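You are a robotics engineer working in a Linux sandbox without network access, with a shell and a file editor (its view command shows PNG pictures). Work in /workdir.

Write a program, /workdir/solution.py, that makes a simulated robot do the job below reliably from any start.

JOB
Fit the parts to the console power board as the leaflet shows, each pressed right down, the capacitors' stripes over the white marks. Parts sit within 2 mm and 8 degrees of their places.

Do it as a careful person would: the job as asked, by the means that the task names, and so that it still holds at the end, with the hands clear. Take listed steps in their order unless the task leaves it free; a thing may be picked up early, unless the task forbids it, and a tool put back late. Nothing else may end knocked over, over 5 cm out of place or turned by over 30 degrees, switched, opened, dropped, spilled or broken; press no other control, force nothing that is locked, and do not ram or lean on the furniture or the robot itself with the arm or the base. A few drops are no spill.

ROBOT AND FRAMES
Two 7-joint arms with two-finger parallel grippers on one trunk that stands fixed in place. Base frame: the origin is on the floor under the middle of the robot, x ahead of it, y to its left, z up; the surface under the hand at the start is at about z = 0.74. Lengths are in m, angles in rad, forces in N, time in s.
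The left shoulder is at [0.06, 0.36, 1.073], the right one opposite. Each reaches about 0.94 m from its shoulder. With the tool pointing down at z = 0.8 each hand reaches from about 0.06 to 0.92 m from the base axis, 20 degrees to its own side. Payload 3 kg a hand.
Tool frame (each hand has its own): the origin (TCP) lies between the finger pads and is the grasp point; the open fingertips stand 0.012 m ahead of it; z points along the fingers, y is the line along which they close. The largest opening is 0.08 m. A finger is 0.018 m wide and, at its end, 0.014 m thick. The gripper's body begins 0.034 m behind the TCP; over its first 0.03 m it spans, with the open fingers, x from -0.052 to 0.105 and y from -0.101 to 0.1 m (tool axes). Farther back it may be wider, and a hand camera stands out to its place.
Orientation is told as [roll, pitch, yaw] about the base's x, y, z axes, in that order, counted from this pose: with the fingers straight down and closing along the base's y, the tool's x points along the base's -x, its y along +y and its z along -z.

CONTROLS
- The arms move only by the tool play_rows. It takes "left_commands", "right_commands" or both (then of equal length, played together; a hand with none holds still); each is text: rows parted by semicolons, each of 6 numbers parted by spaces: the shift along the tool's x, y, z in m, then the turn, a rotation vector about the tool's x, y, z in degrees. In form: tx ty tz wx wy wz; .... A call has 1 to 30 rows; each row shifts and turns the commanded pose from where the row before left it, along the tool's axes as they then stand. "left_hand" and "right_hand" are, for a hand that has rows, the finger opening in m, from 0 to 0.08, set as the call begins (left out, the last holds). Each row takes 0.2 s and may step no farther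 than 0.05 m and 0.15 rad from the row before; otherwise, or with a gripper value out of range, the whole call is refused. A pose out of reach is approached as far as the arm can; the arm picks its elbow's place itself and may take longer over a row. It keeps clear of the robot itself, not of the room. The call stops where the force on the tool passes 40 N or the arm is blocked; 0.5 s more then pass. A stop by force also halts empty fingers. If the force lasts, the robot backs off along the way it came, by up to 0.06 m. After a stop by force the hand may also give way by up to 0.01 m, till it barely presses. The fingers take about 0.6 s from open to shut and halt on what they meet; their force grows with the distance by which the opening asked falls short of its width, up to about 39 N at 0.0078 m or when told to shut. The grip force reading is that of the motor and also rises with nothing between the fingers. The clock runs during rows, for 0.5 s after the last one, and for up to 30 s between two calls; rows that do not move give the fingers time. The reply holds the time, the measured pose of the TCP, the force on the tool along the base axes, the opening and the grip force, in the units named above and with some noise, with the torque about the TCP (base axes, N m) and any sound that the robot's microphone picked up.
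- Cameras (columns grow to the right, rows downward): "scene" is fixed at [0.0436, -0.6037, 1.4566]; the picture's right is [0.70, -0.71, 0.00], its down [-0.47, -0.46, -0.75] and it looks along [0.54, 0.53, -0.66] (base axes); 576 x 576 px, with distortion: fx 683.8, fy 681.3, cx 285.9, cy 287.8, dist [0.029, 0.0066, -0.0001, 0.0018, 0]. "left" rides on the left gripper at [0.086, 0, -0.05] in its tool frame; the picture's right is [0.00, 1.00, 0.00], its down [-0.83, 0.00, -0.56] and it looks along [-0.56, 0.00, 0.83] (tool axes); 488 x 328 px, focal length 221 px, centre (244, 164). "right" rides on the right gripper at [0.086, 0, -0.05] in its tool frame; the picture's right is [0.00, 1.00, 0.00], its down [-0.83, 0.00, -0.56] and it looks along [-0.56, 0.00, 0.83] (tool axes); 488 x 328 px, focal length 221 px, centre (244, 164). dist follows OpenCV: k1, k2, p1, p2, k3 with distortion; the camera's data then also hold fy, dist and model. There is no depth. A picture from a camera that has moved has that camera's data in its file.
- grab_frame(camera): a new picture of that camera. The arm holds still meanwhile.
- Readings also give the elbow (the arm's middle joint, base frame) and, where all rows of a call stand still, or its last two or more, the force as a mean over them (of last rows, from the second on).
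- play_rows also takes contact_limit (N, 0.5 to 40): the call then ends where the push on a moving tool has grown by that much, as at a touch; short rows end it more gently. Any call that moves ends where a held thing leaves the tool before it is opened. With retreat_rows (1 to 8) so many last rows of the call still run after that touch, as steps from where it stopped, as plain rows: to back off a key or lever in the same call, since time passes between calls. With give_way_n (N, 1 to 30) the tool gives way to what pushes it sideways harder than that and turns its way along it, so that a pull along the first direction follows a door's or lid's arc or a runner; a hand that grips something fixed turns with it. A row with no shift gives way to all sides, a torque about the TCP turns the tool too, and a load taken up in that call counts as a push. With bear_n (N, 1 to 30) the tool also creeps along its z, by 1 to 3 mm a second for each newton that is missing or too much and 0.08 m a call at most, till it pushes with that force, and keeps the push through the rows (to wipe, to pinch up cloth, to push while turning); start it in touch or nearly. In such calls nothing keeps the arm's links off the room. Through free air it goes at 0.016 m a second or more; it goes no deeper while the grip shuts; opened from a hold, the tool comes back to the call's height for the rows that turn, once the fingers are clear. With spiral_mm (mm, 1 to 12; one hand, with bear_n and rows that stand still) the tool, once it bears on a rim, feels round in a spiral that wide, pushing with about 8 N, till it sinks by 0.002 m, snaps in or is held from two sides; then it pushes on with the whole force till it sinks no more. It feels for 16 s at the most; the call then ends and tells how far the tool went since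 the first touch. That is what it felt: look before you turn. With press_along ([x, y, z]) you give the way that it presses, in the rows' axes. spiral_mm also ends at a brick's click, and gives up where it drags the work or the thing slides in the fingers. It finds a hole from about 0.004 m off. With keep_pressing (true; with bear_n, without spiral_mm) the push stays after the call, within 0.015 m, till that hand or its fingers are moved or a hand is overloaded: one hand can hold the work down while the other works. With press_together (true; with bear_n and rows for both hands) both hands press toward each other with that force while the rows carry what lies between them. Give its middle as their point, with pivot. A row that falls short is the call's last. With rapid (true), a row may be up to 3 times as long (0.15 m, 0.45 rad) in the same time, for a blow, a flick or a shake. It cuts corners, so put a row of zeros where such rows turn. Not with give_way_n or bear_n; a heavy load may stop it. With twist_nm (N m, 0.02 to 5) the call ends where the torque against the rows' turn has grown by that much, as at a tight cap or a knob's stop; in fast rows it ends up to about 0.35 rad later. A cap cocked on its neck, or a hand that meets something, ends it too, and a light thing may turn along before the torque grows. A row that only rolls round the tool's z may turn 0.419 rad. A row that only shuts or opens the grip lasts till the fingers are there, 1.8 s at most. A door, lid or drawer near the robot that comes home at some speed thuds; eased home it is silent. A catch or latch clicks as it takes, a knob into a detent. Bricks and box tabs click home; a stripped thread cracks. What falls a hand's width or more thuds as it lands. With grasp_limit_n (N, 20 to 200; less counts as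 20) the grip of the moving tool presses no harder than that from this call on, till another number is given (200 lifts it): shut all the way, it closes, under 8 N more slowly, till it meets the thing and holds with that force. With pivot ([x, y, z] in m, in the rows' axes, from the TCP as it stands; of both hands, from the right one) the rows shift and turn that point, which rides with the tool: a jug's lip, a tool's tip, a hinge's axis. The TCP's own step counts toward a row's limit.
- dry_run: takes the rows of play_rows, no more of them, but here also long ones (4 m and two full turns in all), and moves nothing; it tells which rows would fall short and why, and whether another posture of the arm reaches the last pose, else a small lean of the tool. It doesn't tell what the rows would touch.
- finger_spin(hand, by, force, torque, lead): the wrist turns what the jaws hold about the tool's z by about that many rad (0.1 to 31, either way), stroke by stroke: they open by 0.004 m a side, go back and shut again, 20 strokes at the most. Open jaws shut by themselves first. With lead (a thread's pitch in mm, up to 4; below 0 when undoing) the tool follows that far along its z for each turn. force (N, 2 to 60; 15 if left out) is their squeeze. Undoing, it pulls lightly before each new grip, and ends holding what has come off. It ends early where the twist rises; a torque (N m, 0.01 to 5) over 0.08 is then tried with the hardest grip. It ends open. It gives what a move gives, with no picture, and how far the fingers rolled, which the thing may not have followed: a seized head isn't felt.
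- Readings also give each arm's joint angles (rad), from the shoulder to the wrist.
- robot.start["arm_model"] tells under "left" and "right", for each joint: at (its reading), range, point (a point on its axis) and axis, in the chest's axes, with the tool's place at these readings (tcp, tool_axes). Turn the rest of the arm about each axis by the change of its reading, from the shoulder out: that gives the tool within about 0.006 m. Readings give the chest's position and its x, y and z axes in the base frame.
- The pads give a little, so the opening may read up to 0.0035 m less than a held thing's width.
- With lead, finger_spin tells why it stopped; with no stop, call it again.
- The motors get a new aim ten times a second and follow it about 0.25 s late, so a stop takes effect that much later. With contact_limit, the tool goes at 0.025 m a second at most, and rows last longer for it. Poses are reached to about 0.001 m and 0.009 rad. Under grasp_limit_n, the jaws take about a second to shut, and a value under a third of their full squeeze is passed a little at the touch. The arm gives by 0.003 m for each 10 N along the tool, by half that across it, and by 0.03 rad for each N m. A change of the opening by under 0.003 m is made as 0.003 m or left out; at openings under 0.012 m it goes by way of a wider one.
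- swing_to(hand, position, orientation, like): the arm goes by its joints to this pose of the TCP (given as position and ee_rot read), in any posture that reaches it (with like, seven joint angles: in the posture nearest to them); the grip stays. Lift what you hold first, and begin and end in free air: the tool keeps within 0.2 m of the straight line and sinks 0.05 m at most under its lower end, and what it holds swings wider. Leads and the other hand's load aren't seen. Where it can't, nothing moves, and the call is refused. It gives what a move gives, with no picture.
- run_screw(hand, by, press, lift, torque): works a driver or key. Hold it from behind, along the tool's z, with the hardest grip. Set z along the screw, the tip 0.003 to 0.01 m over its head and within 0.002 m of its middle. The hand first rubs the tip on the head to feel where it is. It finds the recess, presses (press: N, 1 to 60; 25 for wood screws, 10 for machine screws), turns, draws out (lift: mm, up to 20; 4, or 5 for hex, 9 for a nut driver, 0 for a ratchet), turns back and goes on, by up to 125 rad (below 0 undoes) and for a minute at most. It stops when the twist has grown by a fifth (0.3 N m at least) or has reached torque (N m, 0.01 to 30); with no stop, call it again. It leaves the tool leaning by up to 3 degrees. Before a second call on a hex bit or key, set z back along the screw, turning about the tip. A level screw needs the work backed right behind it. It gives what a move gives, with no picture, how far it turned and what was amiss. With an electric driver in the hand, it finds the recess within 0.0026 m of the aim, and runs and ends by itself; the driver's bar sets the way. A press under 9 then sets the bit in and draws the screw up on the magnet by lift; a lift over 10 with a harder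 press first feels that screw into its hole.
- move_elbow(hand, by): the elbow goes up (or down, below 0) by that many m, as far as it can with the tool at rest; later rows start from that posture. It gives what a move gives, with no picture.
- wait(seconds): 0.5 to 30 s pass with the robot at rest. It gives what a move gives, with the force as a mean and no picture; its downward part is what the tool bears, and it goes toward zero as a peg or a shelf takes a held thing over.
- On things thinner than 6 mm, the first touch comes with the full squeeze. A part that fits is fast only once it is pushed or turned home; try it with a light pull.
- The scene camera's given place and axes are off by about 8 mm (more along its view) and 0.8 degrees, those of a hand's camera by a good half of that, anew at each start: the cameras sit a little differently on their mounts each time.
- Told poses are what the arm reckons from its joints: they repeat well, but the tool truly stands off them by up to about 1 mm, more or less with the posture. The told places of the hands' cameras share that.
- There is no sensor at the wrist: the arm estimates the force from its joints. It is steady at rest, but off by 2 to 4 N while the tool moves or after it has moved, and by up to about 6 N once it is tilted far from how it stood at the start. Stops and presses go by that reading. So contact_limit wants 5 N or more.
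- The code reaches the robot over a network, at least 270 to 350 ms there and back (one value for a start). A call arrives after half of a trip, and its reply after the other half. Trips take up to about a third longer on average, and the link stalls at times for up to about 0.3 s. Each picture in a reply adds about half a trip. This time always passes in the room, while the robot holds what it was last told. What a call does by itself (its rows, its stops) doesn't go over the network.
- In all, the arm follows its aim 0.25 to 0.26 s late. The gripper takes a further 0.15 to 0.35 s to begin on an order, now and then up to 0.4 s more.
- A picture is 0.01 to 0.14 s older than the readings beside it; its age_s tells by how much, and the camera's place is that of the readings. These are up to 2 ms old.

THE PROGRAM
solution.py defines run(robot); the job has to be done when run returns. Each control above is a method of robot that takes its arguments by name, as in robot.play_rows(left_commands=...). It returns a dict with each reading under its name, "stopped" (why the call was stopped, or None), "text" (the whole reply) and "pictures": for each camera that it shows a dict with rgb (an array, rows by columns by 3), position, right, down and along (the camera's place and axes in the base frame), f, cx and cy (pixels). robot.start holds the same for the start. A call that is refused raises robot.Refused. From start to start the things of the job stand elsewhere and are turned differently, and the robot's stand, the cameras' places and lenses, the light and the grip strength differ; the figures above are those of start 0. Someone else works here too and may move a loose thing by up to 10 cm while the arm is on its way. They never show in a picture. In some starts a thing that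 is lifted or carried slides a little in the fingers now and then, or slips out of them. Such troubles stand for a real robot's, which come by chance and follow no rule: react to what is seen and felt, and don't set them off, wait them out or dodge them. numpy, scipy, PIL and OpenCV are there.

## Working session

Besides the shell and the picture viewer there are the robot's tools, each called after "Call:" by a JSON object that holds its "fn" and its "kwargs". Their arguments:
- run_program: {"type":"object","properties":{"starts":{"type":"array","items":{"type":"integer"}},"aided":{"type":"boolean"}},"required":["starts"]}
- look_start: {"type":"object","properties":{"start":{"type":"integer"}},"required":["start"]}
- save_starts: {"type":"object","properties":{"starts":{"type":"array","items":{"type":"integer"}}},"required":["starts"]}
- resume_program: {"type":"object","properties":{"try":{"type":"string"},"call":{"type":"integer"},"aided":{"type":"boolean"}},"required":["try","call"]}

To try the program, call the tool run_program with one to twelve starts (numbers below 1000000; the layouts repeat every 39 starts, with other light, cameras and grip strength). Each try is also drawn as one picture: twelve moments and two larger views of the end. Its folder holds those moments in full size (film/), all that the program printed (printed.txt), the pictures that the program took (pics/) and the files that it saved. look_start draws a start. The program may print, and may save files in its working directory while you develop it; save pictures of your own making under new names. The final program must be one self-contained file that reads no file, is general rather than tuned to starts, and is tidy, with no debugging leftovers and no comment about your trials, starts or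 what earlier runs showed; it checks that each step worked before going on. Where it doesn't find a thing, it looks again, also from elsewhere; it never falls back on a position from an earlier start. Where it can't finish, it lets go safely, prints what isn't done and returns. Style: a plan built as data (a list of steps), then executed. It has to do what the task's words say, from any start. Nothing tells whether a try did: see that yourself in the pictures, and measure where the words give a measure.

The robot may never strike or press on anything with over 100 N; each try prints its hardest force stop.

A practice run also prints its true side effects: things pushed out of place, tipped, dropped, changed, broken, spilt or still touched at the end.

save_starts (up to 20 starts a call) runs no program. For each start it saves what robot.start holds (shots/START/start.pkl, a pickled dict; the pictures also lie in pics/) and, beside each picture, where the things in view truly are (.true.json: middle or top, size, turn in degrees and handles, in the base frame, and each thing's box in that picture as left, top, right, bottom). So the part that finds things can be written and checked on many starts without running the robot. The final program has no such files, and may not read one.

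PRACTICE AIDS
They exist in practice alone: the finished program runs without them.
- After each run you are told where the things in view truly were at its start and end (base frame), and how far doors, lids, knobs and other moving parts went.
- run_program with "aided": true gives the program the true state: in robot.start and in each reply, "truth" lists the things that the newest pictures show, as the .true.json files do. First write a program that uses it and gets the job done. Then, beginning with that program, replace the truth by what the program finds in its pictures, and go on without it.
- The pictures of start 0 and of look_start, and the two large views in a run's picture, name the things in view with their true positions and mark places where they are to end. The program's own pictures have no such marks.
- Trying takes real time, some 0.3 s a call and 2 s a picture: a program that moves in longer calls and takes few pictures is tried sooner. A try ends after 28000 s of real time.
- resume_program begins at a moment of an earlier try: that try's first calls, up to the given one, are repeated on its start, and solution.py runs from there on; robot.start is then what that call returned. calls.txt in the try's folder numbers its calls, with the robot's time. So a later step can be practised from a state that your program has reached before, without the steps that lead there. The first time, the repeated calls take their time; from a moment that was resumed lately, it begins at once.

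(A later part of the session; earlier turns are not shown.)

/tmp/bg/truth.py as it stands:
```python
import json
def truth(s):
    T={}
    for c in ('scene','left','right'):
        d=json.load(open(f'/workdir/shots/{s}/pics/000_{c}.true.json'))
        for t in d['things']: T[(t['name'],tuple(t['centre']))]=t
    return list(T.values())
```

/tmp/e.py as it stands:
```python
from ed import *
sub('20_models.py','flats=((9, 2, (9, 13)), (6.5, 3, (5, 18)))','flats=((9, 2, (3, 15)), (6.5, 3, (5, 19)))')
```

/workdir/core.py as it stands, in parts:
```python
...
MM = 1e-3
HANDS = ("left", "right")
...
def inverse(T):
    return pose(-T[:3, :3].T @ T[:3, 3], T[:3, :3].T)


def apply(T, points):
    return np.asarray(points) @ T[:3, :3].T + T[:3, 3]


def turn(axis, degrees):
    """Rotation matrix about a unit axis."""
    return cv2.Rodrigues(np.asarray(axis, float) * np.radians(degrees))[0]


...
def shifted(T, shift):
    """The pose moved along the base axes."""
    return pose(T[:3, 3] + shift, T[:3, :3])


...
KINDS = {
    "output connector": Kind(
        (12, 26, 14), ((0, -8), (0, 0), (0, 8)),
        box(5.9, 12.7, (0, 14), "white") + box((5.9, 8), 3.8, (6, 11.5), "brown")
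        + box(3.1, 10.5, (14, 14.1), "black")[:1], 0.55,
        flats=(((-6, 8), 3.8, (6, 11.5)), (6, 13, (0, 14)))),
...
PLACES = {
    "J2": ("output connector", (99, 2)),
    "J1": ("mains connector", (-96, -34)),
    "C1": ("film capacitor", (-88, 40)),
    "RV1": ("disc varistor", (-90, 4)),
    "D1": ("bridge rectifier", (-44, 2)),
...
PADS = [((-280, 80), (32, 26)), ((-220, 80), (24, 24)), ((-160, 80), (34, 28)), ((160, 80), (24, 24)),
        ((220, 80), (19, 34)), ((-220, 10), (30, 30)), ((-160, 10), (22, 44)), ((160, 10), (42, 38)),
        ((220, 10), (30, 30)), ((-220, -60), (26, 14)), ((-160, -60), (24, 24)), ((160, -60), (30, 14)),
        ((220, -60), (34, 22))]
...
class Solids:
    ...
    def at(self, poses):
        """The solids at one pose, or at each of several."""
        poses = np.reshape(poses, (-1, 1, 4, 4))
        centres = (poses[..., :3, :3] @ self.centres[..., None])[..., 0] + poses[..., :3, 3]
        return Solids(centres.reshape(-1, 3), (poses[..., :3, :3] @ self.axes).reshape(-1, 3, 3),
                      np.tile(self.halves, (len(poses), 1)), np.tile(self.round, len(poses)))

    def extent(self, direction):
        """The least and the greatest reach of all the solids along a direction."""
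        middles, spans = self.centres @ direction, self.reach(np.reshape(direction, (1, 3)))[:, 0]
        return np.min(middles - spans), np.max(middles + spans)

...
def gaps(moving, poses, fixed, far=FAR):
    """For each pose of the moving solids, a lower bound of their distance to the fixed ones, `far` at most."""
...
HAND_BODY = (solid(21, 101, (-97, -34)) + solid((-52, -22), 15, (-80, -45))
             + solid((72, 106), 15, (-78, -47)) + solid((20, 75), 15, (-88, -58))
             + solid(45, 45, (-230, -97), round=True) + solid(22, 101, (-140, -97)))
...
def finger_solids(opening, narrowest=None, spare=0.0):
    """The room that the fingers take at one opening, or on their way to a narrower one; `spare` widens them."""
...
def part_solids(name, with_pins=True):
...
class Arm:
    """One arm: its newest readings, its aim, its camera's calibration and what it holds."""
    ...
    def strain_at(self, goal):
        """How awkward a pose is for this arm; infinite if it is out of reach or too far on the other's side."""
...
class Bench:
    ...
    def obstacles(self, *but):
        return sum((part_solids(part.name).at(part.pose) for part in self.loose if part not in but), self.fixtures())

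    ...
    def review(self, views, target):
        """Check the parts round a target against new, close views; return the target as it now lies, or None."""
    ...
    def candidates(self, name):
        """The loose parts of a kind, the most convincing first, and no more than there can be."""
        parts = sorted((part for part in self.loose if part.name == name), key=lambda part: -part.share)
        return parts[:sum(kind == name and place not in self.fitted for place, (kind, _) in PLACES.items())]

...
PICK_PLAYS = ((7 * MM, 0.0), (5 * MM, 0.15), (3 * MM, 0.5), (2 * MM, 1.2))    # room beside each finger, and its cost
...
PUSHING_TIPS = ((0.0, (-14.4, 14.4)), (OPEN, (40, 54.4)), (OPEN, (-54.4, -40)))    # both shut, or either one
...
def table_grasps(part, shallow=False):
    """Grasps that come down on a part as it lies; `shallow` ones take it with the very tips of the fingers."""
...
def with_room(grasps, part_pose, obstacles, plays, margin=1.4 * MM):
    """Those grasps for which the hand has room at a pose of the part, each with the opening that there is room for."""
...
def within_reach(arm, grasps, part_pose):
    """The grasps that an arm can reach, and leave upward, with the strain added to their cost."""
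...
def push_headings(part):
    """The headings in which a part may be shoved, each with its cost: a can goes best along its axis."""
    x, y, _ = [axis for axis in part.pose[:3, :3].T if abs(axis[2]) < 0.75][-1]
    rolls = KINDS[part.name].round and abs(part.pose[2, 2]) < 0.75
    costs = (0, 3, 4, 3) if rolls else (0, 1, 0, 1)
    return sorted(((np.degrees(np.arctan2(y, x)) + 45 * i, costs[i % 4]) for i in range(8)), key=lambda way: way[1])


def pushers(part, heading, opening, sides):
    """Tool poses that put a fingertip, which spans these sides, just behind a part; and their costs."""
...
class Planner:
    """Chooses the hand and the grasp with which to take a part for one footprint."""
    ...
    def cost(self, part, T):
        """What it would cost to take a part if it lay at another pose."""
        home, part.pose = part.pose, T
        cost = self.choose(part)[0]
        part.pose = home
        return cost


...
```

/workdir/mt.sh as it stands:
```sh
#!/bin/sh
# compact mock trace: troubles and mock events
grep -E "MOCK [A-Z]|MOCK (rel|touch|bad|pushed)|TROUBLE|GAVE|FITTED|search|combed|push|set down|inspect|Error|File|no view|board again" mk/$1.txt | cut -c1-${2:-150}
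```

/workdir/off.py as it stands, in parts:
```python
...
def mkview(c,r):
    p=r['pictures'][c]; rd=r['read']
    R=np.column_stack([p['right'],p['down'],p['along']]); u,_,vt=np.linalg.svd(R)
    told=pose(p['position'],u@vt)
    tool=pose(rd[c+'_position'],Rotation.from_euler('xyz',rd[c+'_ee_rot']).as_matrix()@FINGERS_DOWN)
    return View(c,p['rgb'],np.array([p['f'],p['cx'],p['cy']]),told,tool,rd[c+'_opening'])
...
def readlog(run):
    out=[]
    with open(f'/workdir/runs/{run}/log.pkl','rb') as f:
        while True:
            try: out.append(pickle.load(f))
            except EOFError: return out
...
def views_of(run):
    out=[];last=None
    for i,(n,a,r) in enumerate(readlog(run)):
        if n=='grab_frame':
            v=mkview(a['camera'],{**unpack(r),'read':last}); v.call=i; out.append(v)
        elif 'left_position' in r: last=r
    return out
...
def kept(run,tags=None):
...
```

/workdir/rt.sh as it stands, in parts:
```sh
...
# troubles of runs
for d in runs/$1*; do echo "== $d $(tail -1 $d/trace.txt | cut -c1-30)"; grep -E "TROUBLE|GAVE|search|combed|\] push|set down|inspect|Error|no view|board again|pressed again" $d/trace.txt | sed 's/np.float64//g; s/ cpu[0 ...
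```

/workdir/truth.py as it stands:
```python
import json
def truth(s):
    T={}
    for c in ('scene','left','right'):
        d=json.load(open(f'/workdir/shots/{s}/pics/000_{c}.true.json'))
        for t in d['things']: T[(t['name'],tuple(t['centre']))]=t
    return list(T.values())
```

View /workdir/v/a.png

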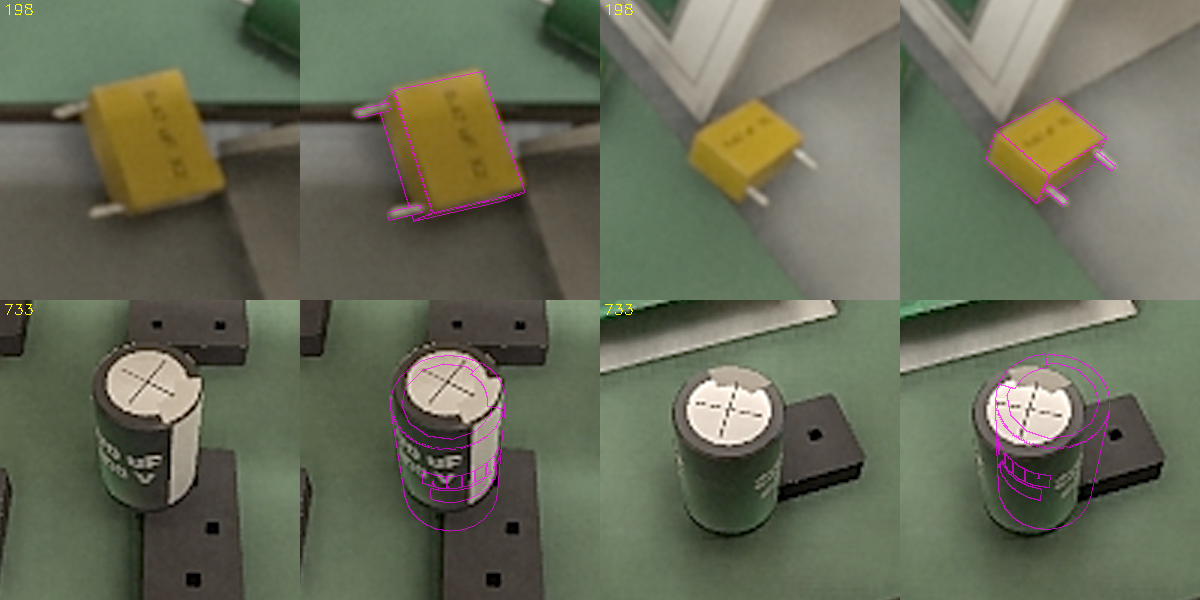

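```bash
cd /workdir; python3 - <<'EOF'
from off import *
from truth import truth
for n in range(39):
    T=truth(n); tray=next(t for t in T if t['name']=='green job tray'); lf=[t for t in T if t['name']=='leaflet']
    k=sum(t['name'] in KINDS for t in T); out=[]
    for t in T:
        if t['name'] not in KINDS: continue
        u,v=-(t['centre'][1]-tray['centre'][1])*1e3,(t['centre'][0]-tray['centre'][0])*1e3
        own=min(np.hypot(u-m[0],v-m[1]) for m,_ in PADS)<1.5 and t['yaw']%90==0
        odd=(t['tilt']<45 and not own and t['name']!='transformer') or (abs(t['tilt']-90)>12 and t['tilt']>=3) or v>135 or v<-150 or t['foot_top_z'][0]>0.7495 and not own
        if odd: out.append(f"{t['name'][:9]}({u:.0f},{v:.0f}) t{t['tilt']} z{t['foot_top_z'][0]}")
    print(n,k,tray['centre'][0],'; '.join(out))
EOF
```

```text
0 13 0.525 mains con(-227,-168) t180 z0.74; small cap(-247,200) t90 z0.737
1 13 0.525 mains con(-162,-169) t180 z0.74
2 13 0.525 small cap(-194,-171) t90 z0.738
3 13 0.475 film capa(252,147) t90 z0.748
4 13 0.425 
5 13 0.425 
6 13 0.625 small cap(-104,-167) t90 z0.737
7 13 0.625 film capa(231,163) t86 z0.739; large cap(-171,19) t0 z0.751; transisto(120,-156) t106 z0.739
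8 13 0.425 
9 13 0.425 
10 13 0.625 
11 13 0.525 
12 13 0.575 film capa(240,149) t90 z0.748
13 13 0.425 
14 13 0.525 small cap(-199,-162) t65 z0.734
15 13 0.475 copper ch(-173,-3) t11 z0.747
16 13 0.475 
17 13 0.425 transisto(-37,-157) t92 z0.74
18 13 0.475 transisto(-343,-25) t106 z0.74
19 13 0.475 output co(174,-15) t104 z0.748
20 13 0.575 
21 13 0.575 transform(156,-26) t8 z0.746
22 13 0.625 transisto(88,-150) t90 z0.748
23 13 0.525 large cap(177,3) t0 z0.75
24 13 0.475 copper ch(-345,147) t67 z0.737; small cap(-259,173) t90 z0.738
25 13 0.575 
26 13 0.625 
27 13 0.425 output co(94,-166) t180 z0.74
28 13 0.425 small cap(-247,171) t90 z0.737Traceback (most recent call last):
  File "<stdin>", line 4, in <module>
StopIteration
```

```bash
cd /workdir; python3 - <<'EOF'
from off import *
from truth import truth
for n in range(29,39):
    T=truth(n); b=next(t for t in T if t['name']=='console power board'); tray={'centre':[b['centre'][0]-.04,b['centre'][1]]}
    k=sum(t['name'] in KINDS for t in T); out=[]
    for t in T:
        if t['name'] not in KINDS: continue
        u,v=-(t['centre'][1]-tray['centre'][1])*1e3,(t['centre'][0]-tray['centre'][0])*1e3
        own=min(np.hypot(u-m[0],v-m[1]) for m,_ in PADS)<1.5 and t['yaw']%90==0
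        odd=(t['tilt']<45 and not own and t['name']!='transformer') or (abs(t['tilt']-90)>12 and t['tilt']>=3) or v>135 or v<-150 or t['foot_top_z'][0]>0.7495 and not own
        if odd: out.append(f"{t['name'][:9]}({u:.0f},{v:.0f}) t{t['tilt']} z{t['foot_top_z'][0]}")
    print(n,k,tray['centre'][0],'; '.join(out))
EOF
cd /tmp/bg; cat out.txt | tail -2; for n in 1 5 11 14; do echo == $n; /workdir/mt.sh $n | sed 's/np.float64//g' | uniq -f3 | grep -B7 "GAVE" ; done
```

```text
29 13 0.42500000000000004 transform(203,45) t4 z0.748; small cap(182,137) t90 z0.747; output co(256,148) t90 z0.748
30 13 0.47500000000000003 mains con(-351,74) t180 z0.74
31 13 0.5249999999999999 
32 13 0.5249999999999999 
33 13 0.47500000000000003 transform(282,153) t36 z0.734
34 13 0.5249999999999999 
35 13 0.42500000000000004 
36 13 0.5249999999999999 
37 13 0.47500000000000003 large cap(180,2) t0 z0.751; output co(171,-164) t51 z0.736
38 13 0.47500000000000003 
14 fitted 12 calls 809 time 1350 cpu 245 MB 252 {'DROP': 2, 'SLIDE': 1}
15 fitted 13 calls 767 time 1296 cpu 180 MB 220 {'SLIDE': 3, 'SHOVE': 2, 'DROP': 2}
== 1
[1123 1275s cpu383] TROUBLE no clear way for the left hand
[1129 1284s cpu392]   push would cost 3.9
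[1129 1284s cpu392] push left [19.34 -5.11  0.  ] ((75.20991084458377), array([ 0., -0.,  0.])) 0.0
[1148 1294s cpu393] TROUBLE no clear way for the left hand
[1154 1303s cpu401]   push would cost 3.9
[1154 1303s cpu401] push left [19.34 -5.09  0.  ] ((75.25097127147218), array([ 0., -0.,  0.])) 0.0
[1173 1313s cpu402] TROUBLE no clear way for the left hand
[1173 1313s cpu402] GAVE UP the small capacitor did not go into C6
== 5
[517 843s cpu231] TROUBLE the copper choke cannot be got at
[523 853s cpu238]   push would cost inf
[523 853s cpu238] TROUBLE the copper choke cannot be got at
[529 863s cpu244]   push would cost inf
[529 863s cpu244] TROUBLE the copper choke cannot be got at
[535 873s cpu251]   push would cost inf
[535 873s cpu251] TROUBLE the copper choke cannot be got at
[535 873s cpu251] GAVE UP the copper choke did not go into L1
== 11
[609 1068s cpu98] TROUBLE the fingers met something on their way
[622 1091s cpu100] MOCK touch ['transistor heat sink']
[624 1095s cpu100] TROUBLE the fingers met something on their way
[637 1119s cpu101] MOCK touch ['transistor heat sink']
[639 1123s cpu101] TROUBLE the fingers met something on their way
[652 1145s cpu103] MOCK touch ['transistor heat sink']
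[654 1149s cpu103] TROUBLE the fingers met something on their way
[654 1149s cpu103] GAVE UP the film capacitor did not go into C1
== 14
[231 373s cpu130] TROUBLE the output connector cannot be got at
[237 387s cpu135]   push would cost inf
[237 387s cpu135] TROUBLE the output connector cannot be got at
[243 394s cpu139]   push would cost inf
[243 394s cpu139] TROUBLE the output connector cannot be got at
[249 403s cpu143]   push would cost inf
[249 403s cpu143] TROUBLE the output connector cannot be got at
[249 403s cpu143] GAVE UP the output connector did not go into J2
```

```bash
cd /workdir; cat > t42.py <<'EOF'
from off import *
core.trace=lambda *a:0
run,call,place=sys.argv[1],int(sys.argv[2]),sys.argv[3]
st=readlog(run)[0][2]; arms=[Arm(h,st) for h in HANDS]
tag,c,V,th=[k for k in kept(run,['review']) if k[1]==call][0]
B=th['bench']; part=B.candidates(PLACES[place][0])[0] if len(sys.argv)<5 else min(B.loose,key=lambda p:np.linalg.norm(p.middle-th['before'].middle))
part=B.review(V,part)
P=Planner(B,arms,place,2.5)
print(part.pose, apply(inverse(B.tray),part.middle)*1e3, (inverse(B.tray)@B.leaflet)[:3,3]*1e3)
ob=B.obstacles(part)
for sh,m in((False,1.4e-3),(True,0)):
    G=table_grasps(part,sh); R=with_room(G,part.pose,ob,PICK_PLAYS,m)
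    print(len(G),len(R),[len(within_reach(a,R,part.pose)) for a in arms])
body=part_solids(part.name); floor,raised=body.at(part.pose).extent(Z)[0],shifted(part.pose,2*MM*Z)
print('tight',gaps(body,raised,ob))
for h,pen in push_headings(part):
    print(round(h),pen,[round(gaps(body,shifted(raised,s*5*MM*turn(Z,h)@X),ob)[0]*1e3,1) for s in range(0,10)])
    for k in PUSHING_TIPS:
        poses,costs=pushers(part,h,*k); free=gaps(HAND_BODY+finger_solids(k[0]),poses,ob,3*MM)>2*MM
        print('    ',len(poses),free.sum(),[round(min([a.strain_at(T) for T in poses[free][::10]],default=9),2) for a in arms], round(P.cost(part,shifted(part.pose,.05*turn(Z,h)@X)),1))
EOF
python3 t42.py 015_start7 198 C1
```

```text
[[-0.92  0.32 -0.23  0.79]
 [-0.24  0.01  0.97 -0.23]
 [ 0.31  0.95  0.07  0.75]
 [ 0.    0.    0.    1.  ]] [227.38 162.51   1.56] [  0.7 161.9  -8. ]
1098 0 [0, 0]
1260 0 [0, 0]
tight [0.]
103 0 [np.float64(1.6), np.float64(-0.6), np.float64(-5.4), np.float64(-5.8), np.float64(-6.1), np.float64(-6.4), np.float64(-6.4), np.float64(-5.8), np.float64(-5.9), np.float64(-9.2)]
     1148 380 [inf, np.float64(0.0)] inf
     1152 186 [inf, np.float64(0.0)] inf
     1152 158 [inf, np.float64(0.0)] inf
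193 0 [np.float64(1.6), np.float64(0.2), np.float64(-1.3), np.float64(-2.9), np.float64(-4.5), np.float64(-6.0), np.float64(-6.4), np.float64(-6.4), np.float64(-6.4), np.float64(-6.4)]
     1172 6 [inf, np.float64(0.0)] inf
     1176 10 [inf, np.float64(0.0)] inf
     1176 10 [inf, np.float64(0.0)] inf
283 0 [np.float64(1.6), np.float64(1.6), np.float64(1.6), np.float64(1.6), np.float64(1.6), np.float64(1.6), np.float64(1.6), np.float64(1.6), np.float64(1.6), np.float64(1.6)]
     1068 1 [inf, np.float64(0.0)] inf
     1079 18 [inf, np.float64(0.0)] inf
     1079 20 [inf, np.float64(0.0)] inf
373 0 [np.float64(1.6), np.float64(1.6), np.float64(1.6), np.float64(1.0), np.float64(-0.2), np.float64(-1.3), np.float64(-2.4), np.float64(-3.6), np.float64(-4.7), np.float64(-5.5)]
     1108 153 [inf, np.float64(0.0)] inf
     1115 98 [inf, np.float64(0.0)] inf
     1115 138 [inf, np.float64(0.0)] inf
148 1 [np.float64(1.6), np.float64(0.4), np.float64(-1.0), np.float64(-2.3), np.float64(-3.7), np.float64(-5.1), np.float64(-6.3), np.float64(-6.4), np.float64(-6.4), np.float64(-6.4)]
     1200 104 [inf, np.float64(0.0)] inf
     1200 64 [inf, np.float64(0.0)] inf
     1200 25 [inf, np.float64(0.0)] inf
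238 1 [np.float64(1.6), np.float64(1.0), np.float64(0.1), np.float64(-0.7), np.float64(-1.6), np.float64(-2.4), np.float64(-3.3), np.float64(-4.1), np.float64(-5.0), np.float64(-5.8)]
     1172 0 [9, 9] 6.2
     1178 0 [9, 9] 6.2
     1178 0 [9, 9] 6.2
328 1 [np.float64(1.6), np.float64(1.6), np.float64(1.6), np.float64(1.6), np.float64(1.6), np.float64(1.6), np.float64(1.6), np.float64(1.6), np.float64(1.6), np.float64(1.6)]
     1084 12 [inf, np.float64(0.0)] inf
     1100 69 [inf, np.float64(0.0)] inf
     1100 60 [inf, np.float64(0.0)] inf
418 1 [np.float64(1.6), np.float64(0.1), np.float64(-4.1), np.float64(-6.4), np.float64(-10.0), np.float64(-12.9), np.float64(-10.4), np.float64(-7.9), np.float64(-6.4), np.float64(-6.4)]
     1130 188 [inf, np.float64(0.0)] inf
     1139 116 [inf, np.float64(0.0)] inf
     1139 92 [inf, np.float64(0.0)] inf
```

```bash
cd /tmp/bg; for n in 5 14; do grep -v -E "spot|settle|mark|spin|ends" mk/$n.txt | sed 's/np.float64//g' | grep -m1 -B12 "cannot be got" | cut -c1-160; echo; done;  grep -v -E "settle|mark|spin|ends" mk/11.txt | sed 's/np.float64//g' | awk -F'[][ ]' '$2>600 && $2<630' | cut -c1-160; grep -v -E "settle|mark|spin|ends|spot" mk/1.txt | sed 's/np.float64//g' | awk -F'[][ ]' '$2>1125 && $2<1150' | cut -c1-160 | uniq -f3 | head -12
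```

```text
[335 546s cpu57] inspect [ -0. -60. 120.] 4
[343 559s cpu57]   measure [ 0.    0.12 -0.01] [-0.12 -0.01 -0.03] 100 0.41
[348 567s cpu57]   slide 0.6 [ 1.1   0.01 -0.35] [-0.03 -0.8  -0.01] 0.53
[348 567s cpu57]   board moved [ 0.   -0.02  0.  ] 8
[350 570s cpu57]   above [ 0. -0.  9.]
[351 572s cpu57] MOCK press D1 [-0.04 -0.38  9.02] [ 0.12  0.   -0.02]
[351 572s cpu57]   pressed [ 0.   -0.   -0.01] [-0.44  0.35 -0.47]
[354 576s cpu58]   board moved [-0.    0.01  0.  ] 8
[354 576s cpu58] FITTED D1
[361 589s cpu60]   review copper choke [536.83 297.45 757.76] [0. 1. 0.] 505 0.73 False 999
[361 589s cpu60] fetch L1 inf None None
[361 589s cpu63]   push would cost inf
[361 589s cpu63] TROUBLE the copper choke cannot be got at

[69 81s cpu7] board [564.73 -90.01 766.31] [ -0.01  -0.03 -90.01] 13 [(array([  1.44,  -2.19,  -3.55, -11.82,  -1.73,   4.94]), array([-0.  ,  0.  ,  0.02])), (
[69 81s cpu7] tray [ -0.01 -40.   -17.99  -0.24   0.38  -0.  ] leaflet [ -0.01 114.49 -26.03  -0.24   0.38  -0.  ]
[75 89s cpu22]   review output connector [ 655.08 -209.23  753.84] [ 1.   -0.01  0.  ] 347 0.72 False 130
[75 89s cpu22] fetch J2 inf None None
[75 89s cpu24]   push would cost inf
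[75 89s cpu24] TROUBLE the output connector cannot be got at

[602 1058s cpu98]   review film capacitor [449.53  39.01 753.63] [-0.01  1.    0.01] 509 0.92 False 999
[602 1058s cpu98] fetch C1 3.6 right (array([ 0. , 11.5, -1. ]), array([-0., -1., -0.]), (0.22), (0.04))
[605 1060s cpu98]   hover [-0.13  0.03  0.13] 0.0 519 0.93
[607 1064s cpu98] MOCK touch ['transistor heat sink']
[607 1064s cpu98]   close in [  0.   -0.  -11.2]
[609 1068s cpu98] TROUBLE the fingers met something on their way
[615 1076s cpu99]   spot [421.38 -50.96 756.29] 1 ('transformer', array([442.91, -47.84, 766.69]), 258, (0.31), False)
[615 1076s cpu99]   review film capacitor [449.46  39.04 753.73] [-0.    1.   -0.01] 528 0.92 False 999
[615 1076s cpu100] fetch C1 3.3 left (array([ 0.  ,  9.8 , -2.87]), array([-0.  , -0.98,  0.21]), (0.25), (0.036))
[620 1088s cpu100]   hover [ 0.06 -0.02  0.09] 0.1 462 0.9
[622 1091s cpu100] MOCK touch ['transistor heat sink']
[622 1091s cpu100]   close in [  0.   -0.  -14.4]
[624 1095s cpu100] TROUBLE the fingers met something on their way
[1129 1284s cpu386]   review small capacitor [ 605.08 -180.07  755.64] [-0.18 -0.98 -0.01] 274 0.67 False 433
[1129 1284s cpu387] fetch C6 inf None None
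[1129 1284s cpu392]   push would cost 3.9
[1129 1284s cpu392] push left [19.34 -5.11  0.  ] ((75.20991084458377), array([ 0., -0.,  0.])) 0.0
[1132 1288s cpu392]   dry: (x) would fall short
[1148 1294s cpu393] TROUBLE no clear way for the left hand
```

```bash
cd /workdir; cat > t43.py <<'EOF'
# parts that changed place while no hand held them (aided runs)
from off import *
import glob
for d in sorted(glob.glob(f'runs/{sys.argv[1]}*')):
    run=d[5:]; known=[]; last=None; print('==',run); near={}
    for i,(n,a,r) in enumerate(readlog(run)):
        if 'left_position' in r: last=r
        tips=[np.array(last[h+'_position']) for h in HANDS]
        for k in known: k['near']=min(k['near'],*(np.linalg.norm(t-k['centre']) for t in tips))
        if n not in('grab_frame','start'): continue
        T=[t for t in r.get('truth',[]) if t['name'] in KINDS or t['name'] in('leaflet','green job tray','console power board')]
        new=[]; same=[]
        for t in T:
            m=[k for k in known if k['name']==t['name'] and np.linalg.norm(np.subtract(k['centre'],t['centre']))<.006]
            if m: m[0].update(t); m[0]['seen']=i; same.append(id(m[0])); m[0]['near']=min(np.linalg.norm(p-m[0]['centre']) for p in tips)
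            else: new.append(t)
        for t in new:
            c=[k for k in known if k['name']==t['name'] and id(k) not in same]
            cnt=max(1,sum(k==t['name'] for k,_ in PLACES.values()))
            dn=min(np.linalg.norm(p-t['centre']) for p in tips)
            if sum(k['name']==t['name'] for k in known)>=cnt and c:
                k=min(c,key=lambda k:np.linalg.norm(np.subtract(k['centre'],t['centre']))-(k['near']<.03))
                if k['near']>.022 and dn>.022: print(f"  {k['seen']}..{i}",t['name'],k['centre'],k['yaw'],k['tilt'],'->',t['centre'],t['yaw'],t['tilt'],'moved',round(1e3*np.linalg.norm(np.subtract(k['centre'],t['centre']))),'nearest tip',round(k['near']*1e3))
                k.update(t); k['seen']=i; k['near']=dn; same.append(id(k))
            else: known.append({**t,'seen':i,'near':dn})
EOF
python3 t43.py 015 | cut -c1-170 | grep -v "start7" | head -70
```

```text
== 015_start11
  129..143 mains connector [0.65, 0.153, 0.757] -52.0 90 -> [0.638, 0.231, 0.757] -52.0 90 moved 79 nearest tip 30
== 015_start12
  198..214 film capacitor [0.724, -0.28, 0.753] -118.0 90 -> [0.679, -0.293, 0.753] -137.0 90 moved 47 nearest tip 53
  294..297 large capacitor [0.532, 0.153, 0.759] -163.0 90 -> [0.548, 0.178, 0.759] -168.0 90 moved 30 nearest tip 72
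== 015_start13
== 015_start2
  315..318 transformer [0.416, -0.179, 0.765] 109.0 0 -> [0.441, -0.084, 0.765] 96.0 0 moved 98 nearest tip 53
  639..660 large capacitor [0.444, -0.325, 0.759] 14.0 90 -> [0.454, -0.002, 0.759] -91.0 90 moved 323 nearest tip 22
== 015_start3
  69..72 output connector [0.529, -0.365, 0.755] 108.0 90 -> [0.578, -0.397, 0.755] 83.0 90 moved 59 nearest tip 62
  418..431 small capacitor [0.585, 0.123, 0.756] -32.0 90 -> [0.573, 0.106, 0.756] -34.0 90 moved 21 nearest tip 47
== 015_start5
  736..744 mains connector [0.631, 0.105, 0.771] -90.0 3 -> [0.617, -0.003, 0.805] -90.0 8 moved 114 nearest tip 72
  736..744 disc varistor [0.669, 0.099, 0.772] -90.0 0 -> [0.655, -0.009, 0.806] -90.0 5 moved 114 nearest tip 77
  736..744 film capacitor [0.789, -0.221, 0.749] -167.0 86 -> [0.796, -0.218, 0.745] -173.0 90 moved 9 nearest tip 338
  736..744 copper choke [0.703, 0.053, 0.775] -90.0 0 -> [0.689, -0.054, 0.805] -90.0 5 moved 112 nearest tip 92
  736..744 bridge rectifier [0.667, 0.053, 0.772] -90.0 0 -> [0.653, -0.054, 0.802] -90.0 5 moved 112 nearest tip 70
  736..744 large capacitor [0.692, -0.268, 0.759] 129.0 90 -> [0.979, -0.715, 0.751] -58.0 90 moved 531 nearest tip 348
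  736..744 transistor heat sink [0.709, -0.003, 0.779] -90.0 1 -> [0.695, -0.111, 0.804] -90.0 5 moved 112 nearest tip 116
  736..744 transformer [0.661, -0.017, 0.777] -90.0 0 -> [0.647, -0.124, 0.801] -90.0 5 moved 111 nearest tip 104
  736..744 small capacitor [0.633, -0.059, 0.775] -90.0 1 -> [0.619, -0.166, 0.796] -90.0 5 moved 110 nearest tip 138
  736..744 small capacitor [0.701, -0.059, 0.775] -90.0 1 -> [0.687, -0.166, 0.796] -90.0 5 moved 110 nearest tip 154
  736..744 small capacitor [0.667, -0.059, 0.775] -90.0 1 -> [0.653, -0.166, 0.796] -90.0 5 moved 110 nearest tip 142
  736..744 output connector [0.668, -0.091, 0.769] -90.0 0 -> [0.653, -0.198, 0.788] -90.0 5 moved 110 nearest tip 173
  736..744 green job tray [0.625, 0.01, 0.767] -90.0 0 -> [0.611, -0.097, 0.793] -90.0 5 moved 111 nearest tip 86
  736..744 console power board [0.665, 0.009, 0.757] -90.0 0 -> [0.651, -0.097, 0.783] -90.0 5 moved 110 nearest tip 100
  744..751 mains connector [0.617, -0.003, 0.805] -90.0 8 -> [0.629, -0.117, 0.771] -93.0 3 moved 120 nearest tip 76
  744..751 disc varistor [0.655, -0.009, 0.806] -90.0 5 -> [0.667, -0.125, 0.772] -93.0 0 moved 121 nearest tip 83
  744..751 copper choke [0.689, -0.054, 0.805] -90.0 5 -> [0.698, -0.173, 0.775] -93.0 0 moved 123 nearest tip 90
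  744..751 bridge rectifier [0.653, -0.054, 0.802] -90.0 5 -> [0.662, -0.171, 0.772] -93.0 0 moved 121 nearest tip 86
  744..751 transistor heat sink [0.695, -0.111, 0.804] -90.0 5 -> [0.701, -0.229, 0.779] -93.0 0 moved 121 nearest tip 80
  744..751 transformer [0.647, -0.124, 0.801] -90.0 5 -> [0.653, -0.24, 0.776] -93.0 0 moved 119 nearest tip 77
  744..751 small capacitor [0.619, -0.166, 0.796] -90.0 5 -> [0.622, -0.281, 0.775] -93.0 1 moved 117 nearest tip 96
  744..751 small capacitor [0.687, -0.166, 0.796] -90.0 5 -> [0.69, -0.284, 0.775] -93.0 1 moved 120 nearest tip 94
  744..751 small capacitor [0.653, -0.166, 0.796] -90.0 5 -> [0.656, -0.283, 0.775] -93.0 1 moved 119 nearest tip 89
  744..751 output connector [0.653, -0.198, 0.788] -90.0 5 -> [0.655, -0.315, 0.769] -93.0 0 moved 119 nearest tip 110
  744..751 console power board [0.651, -0.097, 0.783] -90.0 5 -> [0.658, -0.215, 0.757] -93.0 0 moved 121 nearest tip 91
  744..751 green job tray [0.611, -0.097, 0.793] -90.0 5 -> [0.618, -0.211, 0.767] -93.0 0 moved 117 nearest tip 93
  744..751 leaflet [0.88, 0.01, 0.873] -90.0 0 -> [0.897, 0.004, 0.873] -92.0 0 moved 18 nearest tip 250
  877..887 mains connector [0.629, -0.117, 0.771] -93.0 3 -> [0.644, -0.019, 0.771] -95.0 3 moved 99 nearest tip 173
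  877..887 disc varistor [0.667, -0.125, 0.772] -93.0 0 -> [0.681, -0.028, 0.772] -95.0 0 moved 98 nearest tip 181
  877..887 copper choke [0.698, -0.173, 0.775] -93.0 0 -> [0.711, -0.076, 0.775] -95.0 0 moved 98 nearest tip 165
  877..887 bridge rectifier [0.662, -0.171, 0.772] -93.0 0 -> [0.675, -0.073, 0.772] -95.0 0 moved 99 nearest tip 143
  877..887 large capacitor [0.65, -0.047, 0.774] -26.0 16 -> [0.667, 0.049, 0.774] -34.0 16 moved 97 nearest tip 242
  877..887 transistor heat sink [0.702, -0.229, 0.779] -93.0 0 -> [0.713, -0.133, 0.779] -95.0 0 moved 97 nearest tip 140
  877..887 transformer [0.653, -0.24, 0.776] -93.0 0 -> [0.664, -0.142, 0.776] -95.0 0 moved 99 nearest tip 96
  877..887 small capacitor [0.622, -0.281, 0.775] -93.0 1 -> [0.632, -0.182, 0.775] -95.0 1 moved 100 nearest tip 67
  877..887 small capacitor [0.69, -0.284, 0.775] -93.0 1 -> [0.7, -0.188, 0.775] -95.0 1 moved 97 nearest tip 124
  877..887 small capacitor [0.656, -0.283, 0.775] -93.0 1 -> [0.666, -0.185, 0.775] -95.0 1 moved 99 nearest tip 94
  877..887 output connector [0.655, -0.315, 0.769] -93.0 0 -> [0.664, -0.217, 0.769] -95.0 0 moved 98 nearest tip 105
  877..887 green job tray [0.618, -0.211, 0.767] -93.0 0 -> [0.629, -0.114, 0.767] -95.0 0 moved 98 nearest tip 94
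  877..887 console power board [0.658, -0.215, 0.757] -93.0 0 -> [0.67, -0.117, 0.757] -95.0 0 moved 99 nearest tip 120
== 015_start9
```

```bash
cd /workdir && ls && wc -l src/*.py && cat build.sh e.sh && cat harness.py
```

```text
__pycache__
bd.py
build.sh
core.py
devlib.py
ds.py
e.sh
ed.py
harness.py
mk
mock.py
mon.sh
mt.sh
o1.txt
o2.txt
off.py
pics
rp.py
rt.sh
runs
shots
sk.py
solution.py
src
start0
sv.py
t1.py
t10.py
t11.py
t12.py
t13.py
t14.py
t15.py
t16.py
t17.py
t18.py
t19.py
t2.py
t20.py
t21.py
t22.py
t23.py
t24.py
t25.py
t26.py
t27.py
t3.py
t30.py
t31.py
t32.py
t33.py
t34.py
t35.py
t36.py
t37.py
t38.py
t39.py
t4.py
t40.py
t41.py
t42.py
t43.py
t5.py
t6.py
t7.py
t8.py
t9.py
tr.sh
truth.py
v
viewparts.py
x1.py
x2.py
    22 src/00_head.py
    68 src/10_geom.py
   198 src/20_models.py
   201 src/30_board.py
   228 src/40_fit.py
   151 src/50_search.py
    98 src/60_solids.py
   245 src/65_arms.py
   361 src/70_bench.py
   310 src/75_grasps.py
   195 src/80_work.py
   394 src/85_fitter.py
    30 src/99_run.py
  2501 total
#!/bin/sh
# core.py: importable offline; solution.py: with harness (dev, plus an optional experiment file) or stripped (final)
cd /workdir; cat src/*.py > core.py; printf '\n\ndef trace(*words):\n    print(*words)\n\n\ndef keep(*a, **k):\n    pass\n\n\n_state = {"cards": {}}\n' >> core.py
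if [ "$1" = final ]; then cat src/*.py | grep -v '# DBG' > solution.py; else cat src/*.py harness.py $1 > solution.py; fi
python3 -c "import core"
#!/bin/sh
cd /workdir; PYTHONPATH=/workdir python3 /tmp/e.py && ./build.sh


# ---- development harness
import pickle as _pickle, time as _time, traceback as _traceback
np.set_printoptions(precision=2, suppress=True, linewidth=200)
_state = {"calls": 0, "t": 0.0, "rgb": {}, "cards": {}}


def trace(*words):
    with open("trace.txt", "a") as f:
        print(f"[{_state['calls']} {_state['t']:.0f}s cpu{_time.process_time():.0f}]", *words, file=f)


def keep(tag, views, **things):
    import zlib
    slim = []
    for v in views:
        d = dict(vars(v))
        d["call"] = _state["rgb"][zlib.crc32(v.rgb[::7, ::7].tobytes())]
        d["rgb"] = None
        d["even"] = float(np.std(v.colours[..., 1] / (v.rgb[..., 1] + 1e-3), where=v.rgb[..., 1] > 20)) > 1e-4
        d["card"] = _state["cards"][v.hand]
        d["colours"] = None
        d["hidden"] = v.hidden.astype(np.float16)
        slim.append(d)
    for k, t in things.items():
        if isinstance(t, Part):
            things[k] = dict(vars(t))
        if isinstance(t, Bench):
            things[k] = {**vars(t), "loose": [dict(vars(p)) for p in t.loose]}
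    with open("keep.pkl", "ab") as f:
        _pickle.dump(zlib.compress(_pickle.dumps((tag, _state["calls"], slim, things))), f)


class _Proxy:
    def __init__(self, robot):
        self._robot, self.Refused, self._log = robot, robot.Refused, open("log.pkl", "wb")
        self.start = self._keep("start", {}, robot.start)

    def _keep(self, name, args, reply):
        slim = dict(reply)
        slim["pictures"] = {c: {**p, "rgb": cv2.imencode(".png", p["rgb"])[1]} for c, p in (reply.get("pictures") or {}).items()}
        if name == "grab_frame":
            import zlib
            _state["rgb"][zlib.crc32(reply["pictures"][args["camera"]]["rgb"][::7, ::7].tobytes())] = _state["calls"]
        _pickle.dump((name, args, slim), self._log)
        self._log.flush()
        _state["t"] = reply.get("time", _state["t"])
        if reply.get("stopped") or "heard" in reply.get("text", ""):
            trace("   reply:", str(reply.get("stopped"))[:110], [l for l in reply["text"].split("\n") if "heard" in l or "went" in l])
        return {k: v for k, v in reply.items() if k != "truth"}

    def __getattr__(self, name):
        def call(**args):
            _state["calls"] += 1
            if _state["calls"] > 1050:
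                raise RuntimeError("call budget")
            try:
                return self._keep(name, args, getattr(self._robot, name)(**args))
            except self.Refused as e:
                _pickle.dump((name, args, {"refused": str(e)}), self._log)
                raise
        return call


_run = run


def run(robot):
    cv2.setNumThreads(1)
    try:
        _run(_Proxy(robot))
    except Exception:
        trace(_traceback.format_exc())
        print(_traceback.format_exc()[-100:])
    trace("end")
```

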